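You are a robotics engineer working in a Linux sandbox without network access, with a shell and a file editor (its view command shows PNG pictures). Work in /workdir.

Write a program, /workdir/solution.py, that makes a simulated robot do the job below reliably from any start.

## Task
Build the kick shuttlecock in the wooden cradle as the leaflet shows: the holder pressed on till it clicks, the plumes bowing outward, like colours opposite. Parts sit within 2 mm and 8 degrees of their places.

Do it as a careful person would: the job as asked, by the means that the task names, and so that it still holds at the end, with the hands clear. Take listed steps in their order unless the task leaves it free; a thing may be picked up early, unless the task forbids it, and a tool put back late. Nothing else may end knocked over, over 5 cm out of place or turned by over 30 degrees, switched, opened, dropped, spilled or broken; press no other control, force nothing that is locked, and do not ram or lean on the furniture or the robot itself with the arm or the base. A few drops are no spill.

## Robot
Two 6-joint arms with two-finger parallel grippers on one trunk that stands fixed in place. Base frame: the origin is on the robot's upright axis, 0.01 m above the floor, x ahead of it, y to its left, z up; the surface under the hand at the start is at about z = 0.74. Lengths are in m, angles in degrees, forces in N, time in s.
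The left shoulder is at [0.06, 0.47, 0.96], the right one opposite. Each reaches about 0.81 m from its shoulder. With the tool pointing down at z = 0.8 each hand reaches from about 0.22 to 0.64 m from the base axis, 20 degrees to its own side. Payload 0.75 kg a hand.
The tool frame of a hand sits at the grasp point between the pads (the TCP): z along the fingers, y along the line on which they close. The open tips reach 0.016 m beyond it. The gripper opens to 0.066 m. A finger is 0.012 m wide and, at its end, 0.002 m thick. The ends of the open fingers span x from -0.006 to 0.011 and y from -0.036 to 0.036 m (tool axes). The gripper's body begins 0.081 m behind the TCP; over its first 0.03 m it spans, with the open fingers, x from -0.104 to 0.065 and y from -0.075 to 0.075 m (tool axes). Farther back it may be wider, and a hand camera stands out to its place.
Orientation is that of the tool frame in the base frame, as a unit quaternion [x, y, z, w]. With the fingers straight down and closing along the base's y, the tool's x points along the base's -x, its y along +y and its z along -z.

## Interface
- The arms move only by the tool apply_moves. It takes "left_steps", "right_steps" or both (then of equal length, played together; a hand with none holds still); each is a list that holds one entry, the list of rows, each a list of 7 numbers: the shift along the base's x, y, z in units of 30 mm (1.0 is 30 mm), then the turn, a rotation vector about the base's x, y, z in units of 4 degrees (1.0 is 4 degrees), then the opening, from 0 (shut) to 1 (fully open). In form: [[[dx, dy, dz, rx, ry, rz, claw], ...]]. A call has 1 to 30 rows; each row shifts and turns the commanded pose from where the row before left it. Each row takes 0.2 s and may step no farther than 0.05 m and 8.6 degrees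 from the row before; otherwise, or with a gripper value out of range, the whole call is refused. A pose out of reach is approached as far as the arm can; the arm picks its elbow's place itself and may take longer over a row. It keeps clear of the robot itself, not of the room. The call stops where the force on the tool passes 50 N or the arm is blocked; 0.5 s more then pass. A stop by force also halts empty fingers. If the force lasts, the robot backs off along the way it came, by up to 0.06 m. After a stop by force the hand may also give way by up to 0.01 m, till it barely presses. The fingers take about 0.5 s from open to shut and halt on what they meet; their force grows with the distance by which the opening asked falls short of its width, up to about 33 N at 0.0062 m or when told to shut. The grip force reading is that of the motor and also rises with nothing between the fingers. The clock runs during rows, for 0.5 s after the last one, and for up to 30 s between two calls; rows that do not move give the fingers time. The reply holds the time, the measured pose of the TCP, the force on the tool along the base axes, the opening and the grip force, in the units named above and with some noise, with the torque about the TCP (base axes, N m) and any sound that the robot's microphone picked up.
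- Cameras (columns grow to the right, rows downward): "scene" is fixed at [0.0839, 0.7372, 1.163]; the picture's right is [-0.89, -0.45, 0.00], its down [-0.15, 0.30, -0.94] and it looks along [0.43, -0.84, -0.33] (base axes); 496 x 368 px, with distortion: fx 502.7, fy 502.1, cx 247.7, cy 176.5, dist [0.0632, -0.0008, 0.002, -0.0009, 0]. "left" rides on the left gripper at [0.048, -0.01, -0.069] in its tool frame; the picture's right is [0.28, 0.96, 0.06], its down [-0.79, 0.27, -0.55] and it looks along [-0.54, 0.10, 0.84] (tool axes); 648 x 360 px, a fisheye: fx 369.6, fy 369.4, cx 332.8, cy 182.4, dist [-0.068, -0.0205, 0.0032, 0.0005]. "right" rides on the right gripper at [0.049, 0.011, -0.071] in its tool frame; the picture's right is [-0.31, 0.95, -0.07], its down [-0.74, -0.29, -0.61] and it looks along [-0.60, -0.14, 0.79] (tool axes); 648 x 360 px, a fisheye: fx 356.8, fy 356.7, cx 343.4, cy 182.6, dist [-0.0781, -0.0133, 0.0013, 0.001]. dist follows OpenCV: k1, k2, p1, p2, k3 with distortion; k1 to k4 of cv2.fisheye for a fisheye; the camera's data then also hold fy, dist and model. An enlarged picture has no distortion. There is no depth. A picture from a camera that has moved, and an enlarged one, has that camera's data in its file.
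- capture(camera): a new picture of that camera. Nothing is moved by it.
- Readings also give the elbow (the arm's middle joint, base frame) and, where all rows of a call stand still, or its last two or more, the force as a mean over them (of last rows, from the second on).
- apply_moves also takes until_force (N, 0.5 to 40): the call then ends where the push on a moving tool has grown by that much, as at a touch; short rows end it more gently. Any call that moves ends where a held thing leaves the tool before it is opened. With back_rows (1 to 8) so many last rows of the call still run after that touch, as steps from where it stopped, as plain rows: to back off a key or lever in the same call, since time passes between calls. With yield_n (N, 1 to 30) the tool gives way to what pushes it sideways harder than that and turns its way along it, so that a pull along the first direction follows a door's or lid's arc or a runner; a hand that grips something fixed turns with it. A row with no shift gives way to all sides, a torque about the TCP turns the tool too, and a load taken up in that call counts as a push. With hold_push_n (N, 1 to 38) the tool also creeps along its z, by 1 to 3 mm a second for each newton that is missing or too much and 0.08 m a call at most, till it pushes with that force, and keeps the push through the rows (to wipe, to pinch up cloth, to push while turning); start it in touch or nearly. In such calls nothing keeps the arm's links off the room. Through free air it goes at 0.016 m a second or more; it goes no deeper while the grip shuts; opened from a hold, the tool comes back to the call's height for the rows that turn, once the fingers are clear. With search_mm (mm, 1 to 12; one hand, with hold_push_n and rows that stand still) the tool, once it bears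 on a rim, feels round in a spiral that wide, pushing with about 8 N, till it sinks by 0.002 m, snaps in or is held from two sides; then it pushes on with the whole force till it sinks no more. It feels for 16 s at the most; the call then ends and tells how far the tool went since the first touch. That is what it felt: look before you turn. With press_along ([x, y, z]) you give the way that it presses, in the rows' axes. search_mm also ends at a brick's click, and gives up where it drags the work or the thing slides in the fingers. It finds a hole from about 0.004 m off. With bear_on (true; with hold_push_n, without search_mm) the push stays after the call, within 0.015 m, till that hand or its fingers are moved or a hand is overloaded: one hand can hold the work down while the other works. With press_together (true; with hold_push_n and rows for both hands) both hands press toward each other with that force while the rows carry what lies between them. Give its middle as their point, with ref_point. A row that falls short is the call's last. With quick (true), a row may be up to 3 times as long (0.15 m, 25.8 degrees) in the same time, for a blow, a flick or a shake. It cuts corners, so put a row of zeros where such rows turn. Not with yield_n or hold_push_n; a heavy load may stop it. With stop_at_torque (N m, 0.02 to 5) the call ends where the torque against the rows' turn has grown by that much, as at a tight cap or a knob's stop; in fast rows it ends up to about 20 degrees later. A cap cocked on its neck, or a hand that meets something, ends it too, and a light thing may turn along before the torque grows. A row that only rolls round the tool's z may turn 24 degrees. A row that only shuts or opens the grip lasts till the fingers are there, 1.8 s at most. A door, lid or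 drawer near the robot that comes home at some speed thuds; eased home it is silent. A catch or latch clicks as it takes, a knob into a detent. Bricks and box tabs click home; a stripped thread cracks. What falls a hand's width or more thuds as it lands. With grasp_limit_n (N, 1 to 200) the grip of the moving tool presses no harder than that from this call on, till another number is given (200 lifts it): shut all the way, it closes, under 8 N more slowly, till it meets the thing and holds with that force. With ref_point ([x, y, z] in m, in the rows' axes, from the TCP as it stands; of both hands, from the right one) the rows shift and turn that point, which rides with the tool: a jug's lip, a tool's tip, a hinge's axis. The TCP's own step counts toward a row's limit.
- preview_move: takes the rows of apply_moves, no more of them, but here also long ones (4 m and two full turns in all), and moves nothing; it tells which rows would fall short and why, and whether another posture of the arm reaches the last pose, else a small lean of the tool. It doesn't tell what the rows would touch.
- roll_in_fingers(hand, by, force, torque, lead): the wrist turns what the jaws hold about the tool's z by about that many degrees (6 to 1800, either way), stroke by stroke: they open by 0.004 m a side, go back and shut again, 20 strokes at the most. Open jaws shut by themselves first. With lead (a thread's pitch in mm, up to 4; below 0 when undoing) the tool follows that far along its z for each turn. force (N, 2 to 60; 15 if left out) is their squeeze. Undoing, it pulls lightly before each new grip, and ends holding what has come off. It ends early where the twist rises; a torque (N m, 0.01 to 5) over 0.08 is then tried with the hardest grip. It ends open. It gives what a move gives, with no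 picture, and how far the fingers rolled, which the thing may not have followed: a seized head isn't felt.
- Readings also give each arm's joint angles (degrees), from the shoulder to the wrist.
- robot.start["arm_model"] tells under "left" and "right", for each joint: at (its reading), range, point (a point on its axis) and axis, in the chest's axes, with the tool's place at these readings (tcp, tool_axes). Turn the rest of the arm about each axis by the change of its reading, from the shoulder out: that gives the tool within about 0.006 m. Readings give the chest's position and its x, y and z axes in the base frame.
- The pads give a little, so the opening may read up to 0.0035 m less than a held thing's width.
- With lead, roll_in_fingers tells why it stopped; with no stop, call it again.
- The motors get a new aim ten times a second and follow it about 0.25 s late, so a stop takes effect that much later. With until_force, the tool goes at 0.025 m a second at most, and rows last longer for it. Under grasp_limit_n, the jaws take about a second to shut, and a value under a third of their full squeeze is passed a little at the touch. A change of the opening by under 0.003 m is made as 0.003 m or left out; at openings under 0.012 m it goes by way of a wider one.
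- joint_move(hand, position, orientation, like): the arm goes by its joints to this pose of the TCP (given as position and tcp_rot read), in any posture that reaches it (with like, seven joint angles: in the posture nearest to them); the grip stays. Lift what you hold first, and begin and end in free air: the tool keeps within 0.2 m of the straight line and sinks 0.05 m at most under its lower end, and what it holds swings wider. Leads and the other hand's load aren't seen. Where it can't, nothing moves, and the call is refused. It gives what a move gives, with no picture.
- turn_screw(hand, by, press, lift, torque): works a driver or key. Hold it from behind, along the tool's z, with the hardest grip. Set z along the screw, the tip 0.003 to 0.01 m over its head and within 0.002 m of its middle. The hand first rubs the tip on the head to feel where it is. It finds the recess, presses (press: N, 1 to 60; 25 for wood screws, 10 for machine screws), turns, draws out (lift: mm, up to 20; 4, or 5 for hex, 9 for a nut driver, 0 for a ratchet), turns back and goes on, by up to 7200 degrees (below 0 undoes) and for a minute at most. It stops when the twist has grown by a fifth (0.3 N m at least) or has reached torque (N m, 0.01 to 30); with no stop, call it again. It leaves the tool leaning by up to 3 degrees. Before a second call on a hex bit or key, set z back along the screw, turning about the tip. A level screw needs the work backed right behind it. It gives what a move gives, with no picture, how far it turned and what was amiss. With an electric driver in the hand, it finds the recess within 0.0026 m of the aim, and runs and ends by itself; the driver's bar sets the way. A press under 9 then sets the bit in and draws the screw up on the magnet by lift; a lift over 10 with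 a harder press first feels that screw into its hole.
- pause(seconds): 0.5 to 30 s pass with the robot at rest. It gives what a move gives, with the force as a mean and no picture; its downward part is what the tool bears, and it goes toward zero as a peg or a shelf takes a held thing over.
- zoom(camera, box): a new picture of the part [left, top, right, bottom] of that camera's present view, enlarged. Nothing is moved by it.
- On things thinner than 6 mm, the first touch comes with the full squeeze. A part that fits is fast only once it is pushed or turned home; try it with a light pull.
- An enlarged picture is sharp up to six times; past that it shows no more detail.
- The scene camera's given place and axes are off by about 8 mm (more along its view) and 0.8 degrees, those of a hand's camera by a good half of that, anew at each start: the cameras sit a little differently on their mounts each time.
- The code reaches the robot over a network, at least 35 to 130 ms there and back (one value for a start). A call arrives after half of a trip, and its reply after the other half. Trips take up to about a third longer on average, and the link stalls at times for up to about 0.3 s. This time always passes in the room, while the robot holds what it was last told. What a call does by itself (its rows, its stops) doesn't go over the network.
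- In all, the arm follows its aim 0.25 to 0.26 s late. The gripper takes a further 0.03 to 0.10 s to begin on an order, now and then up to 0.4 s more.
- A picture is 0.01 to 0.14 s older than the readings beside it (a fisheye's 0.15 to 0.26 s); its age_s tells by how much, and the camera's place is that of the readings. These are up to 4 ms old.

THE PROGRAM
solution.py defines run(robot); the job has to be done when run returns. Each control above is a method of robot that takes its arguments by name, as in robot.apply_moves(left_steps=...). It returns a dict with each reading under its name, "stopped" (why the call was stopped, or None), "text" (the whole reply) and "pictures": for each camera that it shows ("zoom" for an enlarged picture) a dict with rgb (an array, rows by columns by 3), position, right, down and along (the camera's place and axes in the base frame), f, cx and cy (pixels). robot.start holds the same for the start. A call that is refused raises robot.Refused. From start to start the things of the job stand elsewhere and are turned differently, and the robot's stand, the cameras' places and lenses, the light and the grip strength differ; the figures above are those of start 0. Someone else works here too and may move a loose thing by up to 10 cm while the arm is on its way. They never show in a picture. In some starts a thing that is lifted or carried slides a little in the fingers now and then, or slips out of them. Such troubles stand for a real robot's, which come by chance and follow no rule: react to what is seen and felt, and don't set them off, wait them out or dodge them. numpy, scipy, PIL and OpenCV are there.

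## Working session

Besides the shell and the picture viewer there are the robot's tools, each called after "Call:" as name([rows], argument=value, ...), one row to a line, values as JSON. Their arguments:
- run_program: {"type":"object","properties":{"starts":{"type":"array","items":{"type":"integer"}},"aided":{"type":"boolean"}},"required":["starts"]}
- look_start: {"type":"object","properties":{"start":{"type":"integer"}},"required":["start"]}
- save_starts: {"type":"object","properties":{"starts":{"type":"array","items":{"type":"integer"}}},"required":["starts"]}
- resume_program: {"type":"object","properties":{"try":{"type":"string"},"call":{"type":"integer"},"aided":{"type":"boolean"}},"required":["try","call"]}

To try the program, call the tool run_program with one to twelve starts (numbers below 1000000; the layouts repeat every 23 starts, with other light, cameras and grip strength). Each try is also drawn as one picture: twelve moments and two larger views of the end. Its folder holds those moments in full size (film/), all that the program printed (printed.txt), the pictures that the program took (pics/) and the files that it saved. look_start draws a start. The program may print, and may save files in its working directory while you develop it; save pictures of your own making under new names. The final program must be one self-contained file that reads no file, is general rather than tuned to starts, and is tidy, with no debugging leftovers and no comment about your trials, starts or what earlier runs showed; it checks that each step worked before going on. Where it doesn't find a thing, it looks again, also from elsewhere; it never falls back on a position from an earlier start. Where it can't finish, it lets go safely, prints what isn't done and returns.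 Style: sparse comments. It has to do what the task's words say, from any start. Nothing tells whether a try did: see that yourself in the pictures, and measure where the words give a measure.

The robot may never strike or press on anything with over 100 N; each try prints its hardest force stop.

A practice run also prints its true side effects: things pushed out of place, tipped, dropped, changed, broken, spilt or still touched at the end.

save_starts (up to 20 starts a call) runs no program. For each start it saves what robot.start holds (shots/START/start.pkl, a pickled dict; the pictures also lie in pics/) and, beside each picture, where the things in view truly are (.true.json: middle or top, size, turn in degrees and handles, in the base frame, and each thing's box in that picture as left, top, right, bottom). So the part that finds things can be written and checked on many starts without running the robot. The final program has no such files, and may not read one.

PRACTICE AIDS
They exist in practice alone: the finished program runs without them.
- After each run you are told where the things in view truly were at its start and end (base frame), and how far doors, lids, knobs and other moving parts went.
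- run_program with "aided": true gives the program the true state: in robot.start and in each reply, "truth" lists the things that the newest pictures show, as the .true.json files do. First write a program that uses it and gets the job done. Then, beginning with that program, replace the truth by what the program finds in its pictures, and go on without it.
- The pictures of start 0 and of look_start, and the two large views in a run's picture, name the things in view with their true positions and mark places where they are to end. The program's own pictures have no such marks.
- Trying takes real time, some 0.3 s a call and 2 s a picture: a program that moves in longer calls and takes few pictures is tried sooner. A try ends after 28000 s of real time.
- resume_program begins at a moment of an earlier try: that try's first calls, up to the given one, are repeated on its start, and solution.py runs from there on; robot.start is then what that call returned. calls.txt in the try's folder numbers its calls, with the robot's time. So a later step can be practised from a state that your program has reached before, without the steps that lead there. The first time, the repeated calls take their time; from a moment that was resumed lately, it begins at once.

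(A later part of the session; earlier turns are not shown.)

```bash
cd /workdir && cat src/h_job.py | head -520
```

```text
# ---------------------------------------------------------------- the bench

SURVEY = np.radians([
    (15, -5, 110, -10, 70, -70), (15, 5, 110, -35, 35, -50), (15, 40, 40, 30, 115, -25), (15, 25, 75, -10, 110, -10),
    (60, 45, 40, -40, 80, -10), (50, 0, 115, 40, 40, -5), (20, 15, 90, 20, 90, 10), (15, 5, 100, 10, 100, 20),
    (15, 5, 105, 35, 45, 25), (60, 15, 80, -15, 100, 30), (35, 35, 50, 10, 60, 105), (70, 30, 60, -40, 95, 145)])
SPIN = turn('z', np.arange(0, 360, 15) * DEG)


class Bench:
    """The arms, the parts and the room round them."""

    def __init__(self, robot):
        self.arms = {side: Arm(robot, side) for side in SIDES}
        self.arms['left'].other, self.arms['right'].other = self.arms['right'], self.arms['left']
        self.cradle, self.foot, self.holder = Cradle(), Foot(), Holder()
        self.washer = Disc('steel washer', 'steel', 13.76, 2, 9)
        self.red, self.yellow = Disc('red disc', 'red', 17.65, 3, 11), Disc('yellow disc', 'yellow', 17.65, 3, 14)
        self.plumes = [Plume(vane) for vane in ('pink', 'pink', 'green', 'green')]
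        self.parts = [self.cradle, self.foot, self.holder, self.red, self.yellow, *self.plumes, self.washer]
        self.order = [self.foot, self.washer, self.red, self.yellow, self.holder, *self.plumes]
        self.decoys, self.marks, self.table, self.room = [], None, 0.745, np.zeros((0, 3))
        self.postures, self.rng = SURVEY, np.random.default_rng(0)

    @property
    def clicked(self):
        """Whether the holder has clicked, which makes it one with the foot and the discs."""
        return any(arm.clicked for arm in self.arms.values())

    def known(self):
        return [p for p in self.parts if p.T is not None] + self.decoys

    def loose(self):
        return [p for p in self.order if p.T is not None and p.seat is None and not p.hand]

    def seated(self):
        return [p for p in self.order if p.seat is not None]

    def where(self, part):
        return self.arms[part.hand].T @ part.T if part.hand else part.T

    def skin(self, part):
        return apply(self.where(part), part.shape.skin * part.scale)

    def seats(self, part):
        """What a part goes on, and its free seats there."""
        if part not in self.plumes:
            base, floor = (self.cradle, FLOOR) if part is self.foot or self.clicked else (self.foot, 0)
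            return base, shifted(SPIN[::6 if part is self.holder else 1], (floor + part.level) * part.mm * UP)
        seats = part.sockets[part.vane == 'pink'::2]
        taken = [p.seat for p in self.seated() if p is not part]
        return self.holder, np.array([T for T in seats if not any(np.allclose(T, other) for other in taken)])

    def seat_of(self, part):
        """The seat in which a part sits, or None."""
        base, seats = self.seats(part)
        for seat, miss in zip(seats, between(seats, inv(base.T) @ part.T)):
            if norm(miss[:2]) < 3 * MM and abs(miss[2]) < 2 * MM and norm(miss[3:6 if part in self.plumes else 5]) < part.lean * DEG:
                return seat
        return None

    def displaced(self, views):
        """The parts, from the top of the stack down, that the views do not show in their seats."""
        seated, out = self.seated(), []
        doubts = {p: SEATED if p in self.plumes else FIRM / 3 for p in seated}
        fit({self.cradle: FIXED, **doubts}, showing(views, self.foot.T[:3, 3] + 0.04 * UP), 3 * MM, self.known(), 1.5 * MM)
        log('  stack', snap('stack', showing(views, self.foot.T[:3, 3] + 0.04 * UP)[::-1]))  # dev
        for part in seated[::-1]:
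            log('   ', part.name, part.match, part.seen, between(part.seat, inv(self.seats(part)[0].T) @ part.T) / MD)  # dev
            if part.belied(FAIR) or self.seat_of(part) is None:
                out.append(part)
            if part not in self.plumes and (self.clicked or part not in out):
                break
        return out

    def survey(self):
        """Looks over the work area with both hands, each time from other places, and maps what is there."""
        views, postures = [], self.postures
        self.postures = SURVEY + self.rng.normal(0, [5, 2, 2, 6, 5, 10], SURVEY.shape) * DEG
        for arm in self.arms.values():
            self.go(arm.other, PARK)
            self.spread(arm, OPEN)
            for q in postures[self.space(arm).clearance(postures) > 0.9 * AMPLE]:
                if strain(arm.chain, q) < HOPELESS:
                    self.go(arm, q)
                    views.append(arm.zoom(np.array([0, -0.1, 1]), 0.6))
        if self.marks is None:
            self.marks = calibrate(list(self.arms.values()), views)
        for part in self.displaced(views) if self.seated() else ():
            part.seat = None
        self.recognise(views)
        colour_map.cache_clear()
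        blurred_map.cache_clear()
        self.room = room_points(height_map(views, self.table, [p for p in self.parts if p.T is not None]), self.table, self.marks)
        keep_views(self, views)  # dev

    def recognise(self, views):
        """Finds the cradle and each loose part in these views."""
        first = self.cradle.T is None
        for part in self.parts[not first:]:
            twins = [p for p in self.parts if p.name == part.name and p.seat is None]
            if part in twins[:1]:
                others = [p for p in self.known() if p not in twins]
                hints = [T for p in twins for T in (p.T, *p.aims) if T is not None]
                count = len(twins) + (2 - len(self.decoys[:2])) * (part is self.washer)
                found = part.search(views, self.table - (0.02 if part is self.cradle else 0.004), others, hints, count, first)
                for twin in twins:
                    twin.T = None
                for twin, body in zip(twins, self.washers(found) if part is self.washer else found):
                    twin.T, twin.scale = part.upright(body.T), body.scale
            if self.cradle.T is None:
                raise Trouble('the cradle is not to be seen')
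            self.table = self.cradle.T[2, 3]
        if first:
            known = [p for p in self.parts if p.T is not None]
            scale = np.median([p.scale for p in known])
            for part in self.parts:
                part.scale = scale
            for part in known:
                fit({part: freedom(part.T)}, showing(views, part.T[:3, 3]), 2 * MM, known)
            yaw = np.arctan2(self.cradle.T[1, 0], self.cradle.T[0, 0])
            self.cradle.T = self.cradle.T @ turn('z', wrap(yaw, np.pi / 2) - yaw)
            self.table = self.cradle.T[2, 3]

    def washers(self, found):
        """The washer lies beside the coloured discs; steel discs that lie beside each other belong to another kit."""
        def beside(body, others):
            return sum(norm(o.T[:3, 3] - body.T[:3, 3]) < 0.082 for o in others if o is not body and o.T is not None)

        steel = [b for b in found if b.match > SURE] + self.decoys
        merit = {b: b.match - GOOD + beside(b, (self.red, self.yellow)) / 5 - beside(b, steel) / 2 for b in found}
        best = [b for b in sorted(found, key=merit.get) if merit[b] > 0 and b.match > 0.5][-1:]
        self.decoys = [b for b in steel if b not in best]
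        return best

    def space(self, arm, part=None, beside=None, opening=None):
        """The room of an arm as things stand or, given a part, for pinching that; beside stands for the other arm."""
        points, load = [self.room], None
        for body in self.known():
            if body is not part and body.hand == arm.side:
                load = apply(body.T, thinned(body.shape.skin * body.scale, 5 * MM))
            elif body is not part:
                points.append(self.skin(body))
        if beside is not None or not part:
            points.append(arm_points(arm.other, arm.other.q) if beside is None else beside)
        narrow = round(part.opening - STROKE if part else arm.gap, 3)
        wide = max(opening or narrow + STROKE * bool(part), narrow)
        return Space(arm, self.table, np.concatenate(points), hand_shape(wide, wide - narrow), load)

    def cramped(self, arm, opening=None):
        return self.space(arm, opening=opening).clearance(arm.q[None])[0] < AMPLE / 2

    def go(self, arm, q):
        if np.isnan(q).any():
            raise Trouble(f'a pose is out of the {arm.side} arm\'s reach')
        if np.abs(q - arm.q).max() > 2 * DEG:
            for stop in self.space(arm).path(q):
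                arm.swing(stop)

    def spread(self, arm, opening):
        if opening > arm.opening and self.cramped(arm, opening):
            self.go(arm, PARK)
        arm.grip(opening)

    def watch(self, part, point, rival, poses, nearest):
        """Puts the free hand's camera where it sees a held part at the first of these tool poses, clear of all of them."""
        arm = self.arms[part.hand]
        postures = [q for q in (arm.q, *arm.chain.ik(np.array(poses))) if not np.isnan(q).any()]
        screens = [Body(hand_shape(round(arm.gap, 3)), poses[0])] + [p for p in self.plumes if p.seat is not None]
        heights = np.linspace(0, 1, 12) ** 2 * 2 * part.shape.middle[2] / MM
        marks = np.r_[apply(poses[0] @ part.T, [part.axis_at(h)[:3, 3] for h in heights]), point + square(12, 0) * MM]
        room = cKDTree(self.room)

        def hides(eye):
            hidden = room.query(np.linspace(marks, eye, 40), distance_upper_bound=4 * MM)[0].min(0) < 1
            for body in screens:
                local = apply(inv(body.T), np.r_[marks, [eye]]) / body.scale
                hidden |= body.shape.crossed(local[:-1], local[-1], 2.5 * MM).any(1)
            return hidden

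        self.spread(arm.other, OPEN)
        space = self.space(arm.other, beside=np.concatenate([arm_points(arm, q) for q in postures]))
        self.go(arm.other, space.viewpoint(point, rival, hides, nearest))


# ---------------------------------------------------------------- handling the parts

HOVER = 0.024


class Lost(Trouble):
    def __init__(self, part):
        super().__init__(f'the {part.name} is not where it was expected')


class Handler(Bench):
    def prospects(self, part, seats):
        """For each arm and grasp, the cost of getting the part from there into one of the seats."""
        G, awkward = grasps(part).held, grasps(part).held_cost
        handover = handover_cost(part, G, G)
        best = direct = {arm: awkward + self.seating(arm, part, seats[:, None] @ G).min(0) for arm in self.arms.values()}
        for _ in range(3):
            best = {arm: np.minimum(direct[arm], awkward + (handover + best[arm.other]).min(1)) for arm in direct}
        log('  direct', np.array([d.min() for d in direct.values()]))  # dev
        return best

    def seating(self, arm, part, poses, beside=None):
        """The cost of putting a part in, for each tool pose at which it would be in its seat."""
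        return self.space(arm, part, beside).cost(shifted(poses, part.rest * part.mm * UP), HOVER + (part.entry - part.rest) * part.mm)

    def best_pick(self, part, prospects, limit=HOPELESS):
        """The cost, arm, grasp and opening of the best way to pick a part up."""
        best, skin = (limit, None, None, None), thinned(part.shape.skin * part.scale, 8 * MM)
        for askew in part.skews:
            for arm, onward in prospects.items():
                if onward.min() + abs(askew) / 8 < best[0]:
                    g = grasps(part, askew) if askew else grasps(part)
                    cost = g.first_cost + (onward - g.held_cost)[g.becomes]
                    able, space = cost < best[0], self.space(arm, part, opening=g.opening)
                    if able.any():
                        cost[able] += space.cost(part.T @ g.first[able], 0.04, 0.022)
                        able = cost < best[0]
                        cost[able] += space.shove(apply(part.T, skin), apply(part.T @ g.swing[able], skin)) / (3 * MM)
                    if cost.min() < best[0]:
                        best = cost.min(), arm, g.first[cost.argmin()], g.opening
        return best

    def look_at(self, arm, body):
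        return arm.look(apply(self.where(body), body.shape.middle), body.shape.radius + 12 * MM)

    def close_on(self, arm, part, grasp):
        """From a little way off, brings the open fingers round a part by sight and shuts them."""
        body = Body(part.shape, self.where(part), part.scale)
        others = [p for p in self.known() if p is not part]

        def goal(back, gap):
            T = backed(body.T @ grasp, back)
            lowest = apply(T, np.concatenate(hand_shape(gap).pieces))[:, 2].min()
            return shifted(T, max(self.table + 0.2 * MM - lowest, 0) * UP)

        for spread, reach, back, within in ((NEAR, 5, 16, 1.5), (FIRM, 2, 5, 1), (FIRM, 2, 0, 0.6), (FIRM, 2, 0, 0.8)):
            view = self.look_at(arm, body)
            fit({body: spread}, [view], reach * MM, others, 0.01 * MM)
            log('  close', part.name, body.match, round(body.seen), between(self.where(part), body.T) / MD, snap('close', [view]))  # dev
            if body.belied(FAIR if spread is NEAR else FAINT):
                raise Lost(part)
            arm.settle(goal(back * MM, arm.opening), PINCH, within * MM, 5)
        # A tilted hand rests on its lower finger, and has to sink as that comes in.
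        arm.settle(goal(0, part.opening - STROKE), PINCH, 1.5 * MM, 1)
        arm.grip(0, part.squeeze)
        part.T, part.hand = inv(arm.T) @ body.T, arm.side
        part.T = part.pinched()

    def refit(self, part, views, reach, wobble, starts, stack=()):
        """Fits a part and the stack to the views; where the part matches badly, it is tried from other starts too."""
        doubts = {part: HELD if part.hand else SEATED, **{p: FIXED if p is self.cradle else FIRM for p in stack}}
        first, best, choice = {p: p.T for p in doubts}, -1, None
        for k, T in enumerate([part.T, *starts]):
            for p in doubts:
                p.T = T if p is part else first[p]
            fit(doubts, views, (10 + k % 2 * 10) * MM if k else reach, self.known(), wobble)
            if part.merit > best:
                best, choice = part.merit + 0.05, {p: (p.T, p.match, p.seen) for p in doubts}
            if choice[part][1] > SURE - k / 300:
                break
        for p in doubts:
            p.T, p.match, p.seen = choice[p]
        log('  refit', part.name, part.match, round(part.seen), k, np.array([p.match for p in stack]), np.ravel([v.shift / MM for v in views]).round(1), snap(part.name, views, doubts if k else None, wobble))  # dev

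    def check_hold(self, part, watched=False):
        """Finds how a part lies in the fingers, from more sides while that is not clear."""
        arm, expected = self.arms[part.hand], part.T
        views = [self.look_at(a, part) for a in (arm, arm.other)[:1 + watched]]
        while part.fills(arm.gap):
            self.refit(part, views, 5 * MM, np.array([0.01, 1.5, 1.5])[:len(views)] * MM, part.slips((1, 30, 120)[len(views) - 1]))
            log('  hold', arm.gap / MM, between(expected, part.T) / MD, 'pinch', part.pivot / MM)  # dev
            if part.merit > (GOOD, 0.47, FAINT)[len(views) - 1] and part.match > FAIR:
                return
            if len(views) == 3:
                break
            part.T = expected
            self.watch(part, self.skin(part).mean(0), views[-1].T[:3, 3], [arm.T], 0.14)
            views.append(self.look_at(arm.other, part))
        raise Lost(part)

    def take(self, part, cost, arm, grasp, opening):
        if cost >= HOPELESS:
            raise Trouble(f'no hand can take the {part.name} to its place')
        log('pick', part.name, arm.side, cost, opening, apply(grasp, PINCH) / MM, (part.T @ grasp)[:3, 2], arm.chain.ik(part.T @ grasp) / DEG)  # dev
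        self.go(arm.other, PARK)
        self.spread(arm, opening)
        self.go(arm, arm.chain.ik(short_of(part.T @ grasp)))
        self.close_on(arm, part, grasp)

    def lift(self, part):
        arm = self.arms[part.hand]
        arm.glide(shifted(arm.T, 0.035 * UP))
        self.check_hold(part)

    def takings(self, part, onward):
        """The cost of each grasp for the other hand while this one holds the part."""
        G, hand = grasps(part).held, hand_shape(part.opening)
        cost = onward + handover_cost(part, inv(part.T)[None], G)[0]
        likely, rest = np.split(np.argsort(cost), [120])
        cost[rest], relative = np.inf, part.T @ G[likely]
        cost[likely] += tightness(np.minimum(*(hand_clearance(T, hand, hand.points) for T in (relative, inv(relative)))))
        return cost

    def meeting(self, part, grasp):
        """A posture for the holding arm in which the other can take the part with this grasp."""
        giver = self.arms[part.hand]
        places = self.rng.uniform((0.3, -0.2, 0.1), (0.5, 0.2, 0.3), (8000, 3)) + self.table * UP
        given = pose(Rotation.random(8000, self.rng).as_matrix(), places)
        q, p = (arm.chain.ik(np.array([T, backed(T, 0.05)])) for arm, T in ((giver, given), (giver.other, given @ part.T @ grasp)))
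        cost = strain(giver.chain, q).max(0) + strain(giver.other.chain, p).max(0) + 3 * (places[:, 2] - self.table)
        cost += np.exp((0.32 - places[:, 0]) / 0.04) + np.exp(2 - norm(places - self.cradle.T[:3, 3] - 0.1 * UP) / 0.05)
        for k in np.argsort(cost)[:np.sum(cost < HOPELESS)][:150]:
            if self.space(giver, beside=arm_points(giver.other, p[0, k], False)).clearance(q[:, k]).min() > 0.9 * AMPLE:
                if self.space(giver.other, part, arm_points(giver, q[0, k], False)).clearance(p[:, k]).min() > 0.9 * AMPLE:
                    log('handover', cost[k], q[0, k] / DEG, p[0, k] / DEG, places[k], apply(grasp, PINCH) / MM)  # dev
                    return q[0, k]
        raise Trouble(f'there is no room to hand the {part.name} over')

    def hand_over(self, part, grasp):
        """Passes a part to the other hand, unless that sees it lie otherwise than was planned for."""
        giver, posture = self.arms[part.hand], self.meeting(part, grasp)
        taker, planned = giver.other, part.T @ grasp
        self.go(taker, PARK)
        taker.grip(part.opening)
        self.go(giver, posture)
        self.go(taker, taker.chain.ik(backed(giver.T @ planned, 0.05)))
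        self.check_hold(part, True)
        change = between(planned, part.T @ grasp)
        if norm(change[:3]) < 12 * MM and norm(change[3:]) < 10 * DEG:
            self.go(taker, taker.chain.ik(backed(giver.T @ planned, 0.05)))
            self.close_on(taker, part, grasp)
            giver.grip(part.opening)
            giver.glide(backed(giver.T, 0.045))
            self.check_hold(part, True)

    def regrasp(self, part, seats, prospects):
        """Hands a part to and fro until it can go into one of the seats; gives that seat's number."""
        for _ in range(6):
            arm = self.arms[part.hand]
            direct = self.seating(arm, part, seats @ inv(part.T))
            taken = self.takings(part, prospects[arm.other])
            log('  direct or taken', direct.min(), taken.min())  # dev
            if direct.min() < min(taken.min() + 0.5, HOPELESS):
                return direct.argmin()
            if taken.min() < HOPELESS:
                self.hand_over(part, grasps(part).held[taken.argmin()])
        raise Trouble(f'no grasp gets the {part.name} into its place')

    def put_down(self, part):
        """Lays a held part on a free spot of the table, as flat as the grasp allows."""
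        arm = self.arms[part.hand]
        self.go(arm.other, PARK)
        space = self.space(arm, part)
        spots = box(np.arange(0.35, 0.6, 0.03), np.arange(-0.3, 0.31, 0.03), [self.table])
        spots = spots[abs(norm((spots - arm.chain.shoulder)[:, :2]) - 0.48) < 0.14]
        room = np.minimum(cKDTree(space.points[:, :2]).query(spots[:, :2])[0], part.shape.radius + 0.04)
        spot, heading, lean = grid(np.argsort(-room)[:6], np.arange(0, 360, 20) * DEG, np.arange(-50, 51, 10) * DEG)
        T = pose(p=spots[spot]) @ turn('z', heading) @ turn('y', np.pi + lean) @ pose(p=-apply(part.T, part.shape.middle))
        solid = np.r_[apply(part.T, part.shape.skin * part.scale), space.corners]
        height = self.table + 1.5 * MM - apply(T, solid)[..., 2].min(1)
        T = shifted(T, np.outer(height, UP))
        cost = space.cost(T, 0.04) + 300 * (height - height.min()) + 60 * (room.max() - room[spot])
        log('put down', part.name, cost.min(), T[cost.argmin(), :3, 2:].T.ravel(), height[cost.argmin()], room.max())  # dev
        if cost.min() > HOPELESS:
            raise Trouble(f'there is no room to put the {part.name} down')
        self.go(arm, arm.chain.ik(shifted(T[cost.argmin()], 0.04 * UP)))
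        arm.settle(T[cost.argmin()], PINCH, 2 * MM, 3)
        part.T, part.hand = self.where(part), None
        arm.grip(part.opening + STROKE)
        arm.glide(short_of(arm.T))

    def free_hands(self, keep=()):
        """Gets the hands clear of things; a part that is still held is looked at anew if it is one to keep, else put down."""
        held = {self.arms[p.hand]: p for p in self.parts if p.hand}
        for arm in sorted(self.arms.values(), key=held.__contains__):
            if arm in held and not held[arm].fills(arm.gap):
                part = held.pop(arm)
                part.T = part.hand = None
            if arm not in held and not arm.opening:
                arm.grip(round(max(arm.gap, 3 * MM) + STROKE, 3))
            if self.cramped(arm):
                arm.glide(shifted(arm.T, 0.03 * UP) if arm in held else short_of(arm.T))
        for arm, part in held.items():
            if part in keep:
                self.check_hold(part)
            else:
                self.put_down(part)


# ---------------------------------------------------------------- the job

PATIENCE = 10


class Job(Handler):
    def due(self):
        """The like parts of the first step that is not done."""
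        rest = [p for p in self.order if p.seat is None]
        return [p for p in rest if p.name == rest[0].name]

    def measure(self, part, base, seat, reach, earlier=()):
        """Fits a part and the stack to a picture from each hand; gives its offset from the seat, and the pictures."""
        middle = (self.where(part)[:3, 3] + apply(base.T, seat[:3, 3])) / 2 + min(part.shape.middle[2], 0.04) * UP
        views = [arm.look(middle, min(part.shape.radius + 0.03, 0.075)) for arm in self.arms.values()]
        stack = [self.cradle] + [p for p in self.seated() if p in (self.foot, self.yellow, self.holder)][-2:]
        self.refit(part, [*earlier, *views], reach, 1.5 * MM, part.slips(20) if part.hand else part.aims, stack)
        if part.match < FAIR or part.hand and not part.fills(self.arms[part.hand].gap):
            raise Lost(part)
        if base.belied(FAINT):
            raise Lost(base)
        miss = between(seat, inv(base.T) @ self.where(part))
        log('    off', miss / MD, *([self.arms[part.hand].wrench[:3], part.pivot / MM] if part.hand else []))  # dev
        return miss, {view.side: view for view in views}

    def insert(self, part, base, seat):
        """Brings a held part down to where it is let go or pressed, while the other hand watches."""
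        arm, entry, rest = self.arms[part.hand], part.entry * part.mm, part.rest * part.mm
        mouth = apply(base.T, seat[:3, 3] + entry * UP)

        def goal(height):
            return base.T @ shifted(seat, height * UP) @ inv(part.T)

        def new_view(rival, earlier=()):
            self.watch(part, mouth, rival, [goal(entry), goal(rest), backed(goal(rest), 0.045), goal(entry + HOVER)], 0.085)
            return self.measure(part, base, seat, 5 * MM, earlier)[1][arm.other.side]

        def step(height, within, tries, earlier=()):
            target = goal(height)
            if height < entry:
                target = shifted(arm.T, apply(target, part.T[:3, 3]) - self.where(part)[:3, 3])
            elif self.seating(arm, part, goal(0), arm_points(arm.other, arm.other.q)) > 2 * planned + 4:
                raise Trouble(f'the {part.name} has turned in the fingers')
            arm.settle(target, part.T[:3, 3], np.array(within) * MM, tries)
            return self.measure(part, base, seat, 1.5 * MM, earlier)

        def lined_up(side):
            miss = step(rest if rest > entry else entry + 2.5 * MM, (0.45, 0.45, 1), 6, [side])[0]
            return norm(miss[:2]) < 0.6 * MM and miss[2] < entry + 4 * MM

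        def enters():
            for _ in range(2):
                miss = step(entry - 4 * MM, (1, 1, 1.5), 1)[0]
                if miss[2] < entry - min(entry / 5, 2 * MM) and norm(miss[:2]) < 2.2 * MM:
                    return True
                if norm(miss[:2]) > 1.5 * MM:
                    break
            return norm(miss[:2]) < 0.8 * MM and part is self.holder

        planned = self.seating(arm, part, goal(0))
        hover = shifted(goal(entry + HOVER), base.T[:3, :2] @ (2.5 * seat[:2, 3]))
        self.go(arm.other, PARK)
        self.go(arm, arm.chain.ik(hover))
        new_view(apply(goal(entry), arm.mount[:3, 3]))
        log('insert', part.name, arm.side, planned, arm.q / DEG, arm.other.q / DEG)  # dev
        for _ in range(4):
            side = step(entry + 8 * MM, (2, 2, 3), 4)[1][arm.other.side]
            new_view(side.T[:3, 3], [side])
            if any(lined_up(side) for _ in range(4)) and (rest > entry or enters()):
                break
        else:
            raise Trouble(f'the {part.name} does not go in')
        if part in self.plumes:
            arm.glide(shifted(arm.T, apply(goal(0), part.T[:3, 3]) - self.where(part)[:3, 3]))

    def release(self, part, base, seat):
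        """Lets go of a part and draws back; the holder is first pressed till it clicks, the foot if it lies on the ring."""
        arm, point, pinch = self.arms[part.hand], part.T[:3, 3], part.pivot

        def height():
            part.T = part.aims[0]
            return self.measure(part, base, seat, 3 * MM)[0][2]

        def press(force):
            arm.press(point, force, (apply(base.T @ seat, pinch) - apply(arm.T, PINCH)) * [1, 1, 0.6])

        part.T, part.hand = self.where(part), None
        for force in (16, 24, 32, 40) if part is self.holder else ():
            press(force)
            if self.clicked:
                break
        arm.grip(part.opening)
        for force in (22, 28, 32) if part is self.foot else ():
            if height() < 1.2 * MM:
                break
            arm.grip(0)
            press(force)
            arm.grip(part.opening)
        arm.glide(backed(arm.T, 0.045))
        height()
        if self.seat_of(part) is None:
            raise Trouble(f'the {part.name} is not in its place')

    def easiest_pick(self, part, limit=HOPELESS):
        return self.best_pick(part, {arm: grasps(part).held_cost for arm in self.arms.values()}, limit)

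    def in_the_way(self, part):
        """Whether a part lies loose where the shuttlecock is built."""
        return part in self.loose() and norm(self.skin(part)[:, :2] - self.cradle.T[:2, 3]).min() < 21 * part.mm

    def hemmed_in(self, part):
        """Whether a loose plume will be much harder to pick up from under those that go in before it."""
        if part not in self.plumes or part not in self.loose():
            return False
        crown = self.cradle.T @ shifted(part.sockets, (FLOOR + self.holder.level) * part.mm * UP)
        room, limit = self.room, self.easiest_pick(part)[0] + 3.5
        self.room = np.concatenate([room, *apply(crown[[1, 3] + [0] * (part.vane == 'green')], part.shape.skin * part.scale)])
        later, self.room = self.easiest_pick(part, limit)[0], room
        log('  hemmed', part.name, limit, later) if later >= limit else 0  # dev
        return limit <= later < HOPELESS

    def set_aside(self, part):
        self.take(part, *self.easiest_pick(part))
        self.lift(part)
```

```bash
cd /workdir && sed -n 520,610p src/h_job.py && cat src/g_plan.py
```

```text
        self.lift(part)
        self.put_down(part)
        self.survey()

    def mount(self, choices):
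        """Puts one of these like parts in its place; the far socket is filled before the near one."""
        base, seats = self.seats(choices[0])
        seats = seats[seats[:, 0, 3] > seats[:, 0, 3].max() - MM]
        part = max(choices, key=lambda p: bool(p.hand))
        prospects = self.prospects(part, base.T @ seats)
        if not part.hand:
            choices = [p for p in choices if self.in_the_way(p)] or choices
            picks = {p: self.best_pick(p, prospects) for p in choices if p.T is not None}
            if not picks:
                raise Trouble(f'the {part.name} is not to be seen')
            part = min(picks, key=lambda p: picks[p][0])
            self.take(part, *picks[part])
            misses = norm(between(base.T @ seats, self.where(part)) / doubt(6, 15)[:6])
            if part is self.holder and self.clicked and misses.min() < 1:
                return self.release(part, base, seats[misses.argmin()])
            self.lift(part)
        seat = seats[self.regrasp(part, base.T @ seats, prospects)]
        checkpoint(self, 'held ' + part.name)  # dev
        part.aims = base.T @ seat @ part.outcomes()
        self.insert(part, base, seat)
        self.release(part, base, seat)

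    def tick_off(self):
        """Notes which of the parts that are due have been seen in their seats."""
        for part in (p for p in self.loose() if p in self.due()):
            if part not in self.plumes:
                yaw = angle_about(part.T[:3, 2], part.T[:3, 0], self.cradle.T[:3, 0])
                part.T = part.T @ turn('z', yaw if part.shape.round else yaw - wrap(yaw, np.pi / 2))
            part.seat = self.seat_of(part)
            checkpoint(self, 'done ' + part.name) if part.seat is not None else 0  # dev

    def build(self, setbacks):
        """Takes stock, goes through the leaflet's steps from the first that is not done, and takes stock again."""
        self.free_hands(self.due() if setbacks % 3 else ())
        if not any(p.hand for p in self.parts):
            if not DEV.pop('known', False):  # dev
              self.survey()  # dedent
            self.tick_off()
            for part in self.order:
                if part not in self.due() and (self.in_the_way(part) or setbacks < 4 and self.hemmed_in(part)):
                    self.set_aside(part)
        if self.due():
            while self.due():
                self.mount(self.due())
                self.tick_off()
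            self.survey()
            self.tick_off()
        for part in self.due():
            raise Trouble(f'the {part.name} has not stayed in its place')

    def withdraw(self):
        self.free_hands()
        for arm in self.arms.values():
            self.go(arm, PARK)
            arm.grip(OPEN)


def run(robot):
    Job = dev_job  # dev
    job, failures = Job(robot), Counter()

    def works(action, *arguments):
        try:
            action(*arguments)
        except (Trouble, robot.Refused, ValueError) as trouble:
            print('Trouble:', trouble)
            log('TROUBLE', trouble, where_raised())  # dev
            for arm in job.arms.values():
                arm.failures.append(arm.T)
            return False
        return True

    while not works(job.build, failures[len(job.seated())]):
        failures[len(job.seated())] += 1
        if max(failures.values()) == PATIENCE:
            break
    if not any(works(job.withdraw) for _ in range(4)):
        print('Not done: the hands are not clear.')
    missing = [p.name for p in job.order if p.seat is None]
    print('Not done: ' + ', '.join(missing) if missing else 'The shuttlecock is built.')


# ---------------------------------------------------------------- planning

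PARK = np.radians([0, -10, 90, 0, 90, 0])
AMPLE = 0.02
LINK_RADIUS = 0.045
HOPELESS = 40


def backed(T, by):
    return T @ pose(p=(0, 0, -by))


def short_of(T):
    return shifted(backed(T, 0.022), 0.03 * UP)


def margin(points):
    """The room left round points of the hand, which grows away from the finger tips."""
    return 0.06 * norm(points - PINCH).clip(0, 0.15)


def hand_clearance(poses, shape, points):
    out = []
    for back in inv(poses):
        x, y, z = local = back[:3, :3] @ points.T + back[:3, 3:]
        near = local.T[(np.maximum(abs(x), abs(y)) < 0.07 - z) & (abs(x + 0.025) < 0.12) & (abs(y) < 0.105) & (z > -0.23)]
        out.append(np.min(shape.gaps(near).min(1) - margin(near), initial=AMPLE))
    return np.array(out)


def tightness(clearance):
    return 2.5 * np.exp(-clearance / (3 * MM))


def strain(chain, q):
    """A cost for postures near a joint's end, a straight elbow or a straight wrist."""
    spare = np.minimum(q - chain.range[:, 0], chain.range[:, 1] - q) / DEG + [0, 2.5, 0, 0, 0, 0]
    _, _, elbow, twist, wrist, roll = np.moveaxis(q / DEG, -1, 0)
    cost = np.exp((8 - spare) / 4).sum(-1) + np.exp((38 - elbow) / 8) + np.exp((20 - wrist) / 6)
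    return np.where((spare.min(-1) > 3) & (elbow > 27) & (wrist > 10), cost + (twist / 300) ** 2 + (roll / 400) ** 2, np.inf)


def link_axes(chain, q):
    shoulder, elbow, wrist = np.moveaxis(chain.links(q), -2, 0)
    return np.concatenate([np.linspace(shoulder, elbow, 8, axis=-2), np.linspace(elbow, wrist, 12, axis=-2)], axis=-2)


def arm_points(arm, q, hand=True):
    ball = LINK_RADIUS * unit(box(*[(-1, 0, 1)] * 3))
    links = (link_axes(arm.chain, q)[:, None] + ball).reshape(-1, 3)
    return np.r_[links, apply(arm.chain.fk(q), hand_shape(round(arm.gap, 3)).skin)] if hand else links


class Space:
    """What one arm has to keep clear of; load holds the points of what it carries, in the tool frame."""

    def __init__(self, arm, table, points, hand, load=None):
        self.arm, self.chain, self.table, self.points, self.hand, self.load = arm, arm.chain, table, points, hand, load
        self.coarse, self.corners = cKDTree(thinned(points, 8 * MM)), np.concatenate(hand.pieces)

    def clearance(self, q):
        T = self.chain.fk(q)
        tips = cKDTree(T[:, :3, 3])
        near = [points[tips.query(points, distance_upper_bound=r)[0] < r] for points, r in ((self.points, 0.05), (self.coarse.data, 0.24))]
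        x, _, z = np.moveaxis(apply(T, self.corners), -1, 0)
        off_trunk = np.maximum(x - 0.17, np.minimum(z - 0.91, x - 0.14))
        gaps = [hand_clearance(T, self.hand, np.concatenate(near))[:, None], off_trunk,
                z - self.table + 4 * MM - 2 * margin(self.corners),
                self.coarse.query(link_axes(self.chain, q), distance_upper_bound=0.08)[0] - LINK_RADIUS - 0.01]
        if self.load is not None:
            load = apply(T, self.load)
            gaps += [self.coarse.query(load, distance_upper_bound=0.03)[0] - 3 * MM, load[..., 2] - self.table]
        return np.concatenate(gaps, axis=1).min(1)

    def dislike(self, poses):
        """A cost for tool poses like those at which something has gone wrong."""
        weight = np.array([2, 2, 2, 15])
        return sum(2 * np.exp(-np.sum(((poses - T) * weight) ** 2, axis=(1, 2))) for T in self.arm.failures)

    def cost(self, poses, rise, back=0.05):
        """How awkward each tool pose is, with the ways straight up and straight back from it."""
        flat = poses.reshape(-1, 4, 4)
        _, first, copies = np.unique(flat.round(5) + 0, axis=0, return_index=True, return_inverse=True)
        T = flat[first]
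        q = self.chain.ik(np.array([T, backed(T, 0.015), shifted(T, 0.5 * rise * UP), backed(T, back), shifted(T, rise * UP)]))
        cost = strain(self.chain, q).max(0) + self.dislike(T)
        cost[apply(T, self.corners)[..., 2].min(1) < self.table - 6 * MM] = np.inf
        able = cost < HOPELESS
        if able.any():
            cost[able] += sum(share * tightness(self.clearance(q[k, able])) for k, share in enumerate((0.6, 0.3, 0.3)))
        return cost[copies].reshape(poses.shape[:-2])

    def shove(self, start, ends):
        """How far things would be pushed aside by points that go from the start to each of the ends."""
        shares = np.linspace(0.1, 1, 12)[:, None, None]
        hits = cKDTree(self.points).query(start + shares[..., None] * (ends - start) + 5 * MM * UP, distance_upper_bound=3 * MM)[0] < 1
        return np.max(hits * (1.1 - shares) * norm((ends - start)[..., :2]), axis=(0, 2))

    def path(self, goal):
        """Joint positions that lead to the goal, from a road map whose legs are checked as they are needed."""
        rng, ends = np.random.default_rng(0), np.array([self.arm.q, goal])
        poses, at_ends = self.chain.fk(ends), self.clearance(ends)

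        def lack(q):
            from_ends = norm(self.chain.fk(q)[:, None, :3, 3] - poses[:, :3, 3])
            wanted = np.minimum(np.min(at_ends - 3 * MM + 0.15 * from_ends, axis=1), 0.8 * AMPLE)
            return np.maximum(wanted - self.clearance(q), 0)

        ways = rng.normal(0.7 * UP, 0.6, (20, 2, 3)) - poses[:, :3, 2] * rng.uniform(0, 1.5, (20, 2, 1))
        raised = self.chain.ik(shifted(poses, ways * rng.uniform(0.02, 0.12, (20, 2, 1))))
        folded = ends + (PARK - ends) * rng.uniform(0, 1, (20, 2, 6)) ** [1, 2, 2, 3, 3, 3]
        stops = np.r_[raised, folded, [[PARK, PARK]]].reshape(-1, 6)
        stops = np.r_[ends, stops[strain(self.chain, stops) < HOPELESS]]
        stops = stops[lack(stops) == 0]
        length, lacks = norm((stops[:, None] - stops) * [40, 40, 30, 14, 14, 9]) + 3, np.full((len(stops),) * 2, -1.0)
        while True:
            blocked = np.sum(lacks > 0, axis=0)
            cost = length + np.where(lacks < 0, length ** 1.5 * blocked.sum() / 200, 10 * (lacks / MM) ** 2)
            route, onward = [0], dijkstra(cost, indices=1, return_predecessors=True)[1]
            while route[-1] != 1:
                route.append(onward[route[-1]])
            legs = lacks[route[:-1], route[1:]]
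            if legs.min() >= 0:
                break
            a, b = route[np.argmax((legs < 0) * (1 + blocked[route[1:]] + blocked[route[:-1]])):][:2]
            lacks[a, b] = lacks[b, a] = min(lack(np.linspace(stops[a], stops[b], int(length[a, b]))).max(), AMPLE)
        log('  path', self.arm.side, np.sum(lacks >= 0) // 2, -legs.max() / MM, at_ends / MM) if np.sum(lacks >= 0) > 20 else 0  # dev
        if legs.max() > 11 * MM:
            raise Trouble(f'the {self.arm.side} arm has no free way')
        return stops[route[1:]]

    def viewpoint(self, point, rival, hides, nearest):
        """A posture that shows a point from the side, across the line of sight of a camera at rival."""
        heading, slope, roll, distance = grid(np.arange(0, 360, 12) * DEG, np.array([12, 22, 34, 48, 65]) * DEG,
                                              np.arange(0, 360, 45) * DEG, np.geomspace(nearest, nearest + 0.16, 4))
        T = pose(p=point) @ turn('z', heading) @ turn('y', np.pi / 2 + slope) @ turn('z', roll)
        T = T @ pose(p=-np.c_[0.03 - 0.38 * distance, 0 * distance, distance])
        q, way_in, eyes = self.chain.ik(T), self.chain.ik(backed(T, 0.06)), apply(T, self.arm.mount[:3, 3])
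        sight = unit(eyes - point)
        cost = strain(self.chain, q) + 6 * distance + 2.5 * dot(sight, unit(rival - point)) ** 2 + 3 * (sight[:, 2] - 0.45) ** 2
        cost += strain(self.chain, way_in) / 4 + self.dislike(T)
        best, choice = HOPELESS, None
        for batch in np.array_split(np.argsort(cost)[:1200], 30):
            batch = batch[cost[batch] < best]
            for postures in q, way_in:
                batch = batch[self.clearance(postures[batch]) > 0.9 * AMPLE] if len(batch) else batch
            for k in batch:
                total = cost[k] + 6 * hides(eyes[k]).mean()
                if total < best:
                    best, choice = total, q[k]
        if choice is None:
            raise Trouble(f'the {self.arm.side} arm has no place to look from')
        return choice


class Grasps:
    """Tool poses in a part's frame that pinch it: first as the fingers meet it, held after it has turned in them."""

    def __init__(self, part, askew):
        height, yaw, lean = grid(part.grips, np.arange(0, 360, 15) * DEG, np.arange(-180, 180, 5 if askew else 10) * DEG)
        axes, tools = np.array([part.axis_at(h) for h in height]), turn('y', np.pi + lean) @ pose(p=-PINCH)
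        first, held = axes @ turn('z', yaw) @ turn('x', askew * DEG) @ tools, axes @ turn('z', part.settled(yaw)) @ tools
        self.opening = round(part.opening + abs(askew) / 3 * MM, 3)
        cost = part.awkwardness(height, yaw, lean)
        able = cost < 4.2
        skin = thinned(part.shape.skin * part.scale, 3 * MM)
        for G, opening in ((first, self.opening), (held, part.opening)):
            able[able] = hand_clearance(G[able], hand_shape(opening - 4 * MM), skin) > 0
        steady = able & (cost < 3) & (abs(yaw - part.settled(yaw)) < DEG)
        self.first, self.first_cost, self.swing = first[able], cost[able] + abs(askew) / 8, first[able] @ inv(held[able])
        self.held, self.held_cost = (grasps(part).held, grasps(part).held_cost) if askew else (first[steady], cost[steady])
        self.becomes = cdist(*((G * [1, 1, 1, 50]).reshape(-1, 16) for G in (held[able], self.held))).argmin(1)


@lru_cache(48)
def grasps(part, askew=0):
    return Grasps(part, askew)


def handover_cost(part, given, taken):
    """A rough cost for each pair of grasps: the hands should face each other and pinch at different places."""
    a, b = (apply(G, PINCH + np.outer([-0.5, 0.5], [0, part.width * part.scale, 0])) for G in (given, taken))
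    apart = np.minimum(cdist(a[:, 0], b[:, 0]), cdist(a[:, 0], b[:, 1])) > 12 * MM
    return np.where(apart, 1.5 + np.exp((given[:, :3, 2] @ taken[:, :3, 2].T + 0.2) / 0.15), np.inf)
```

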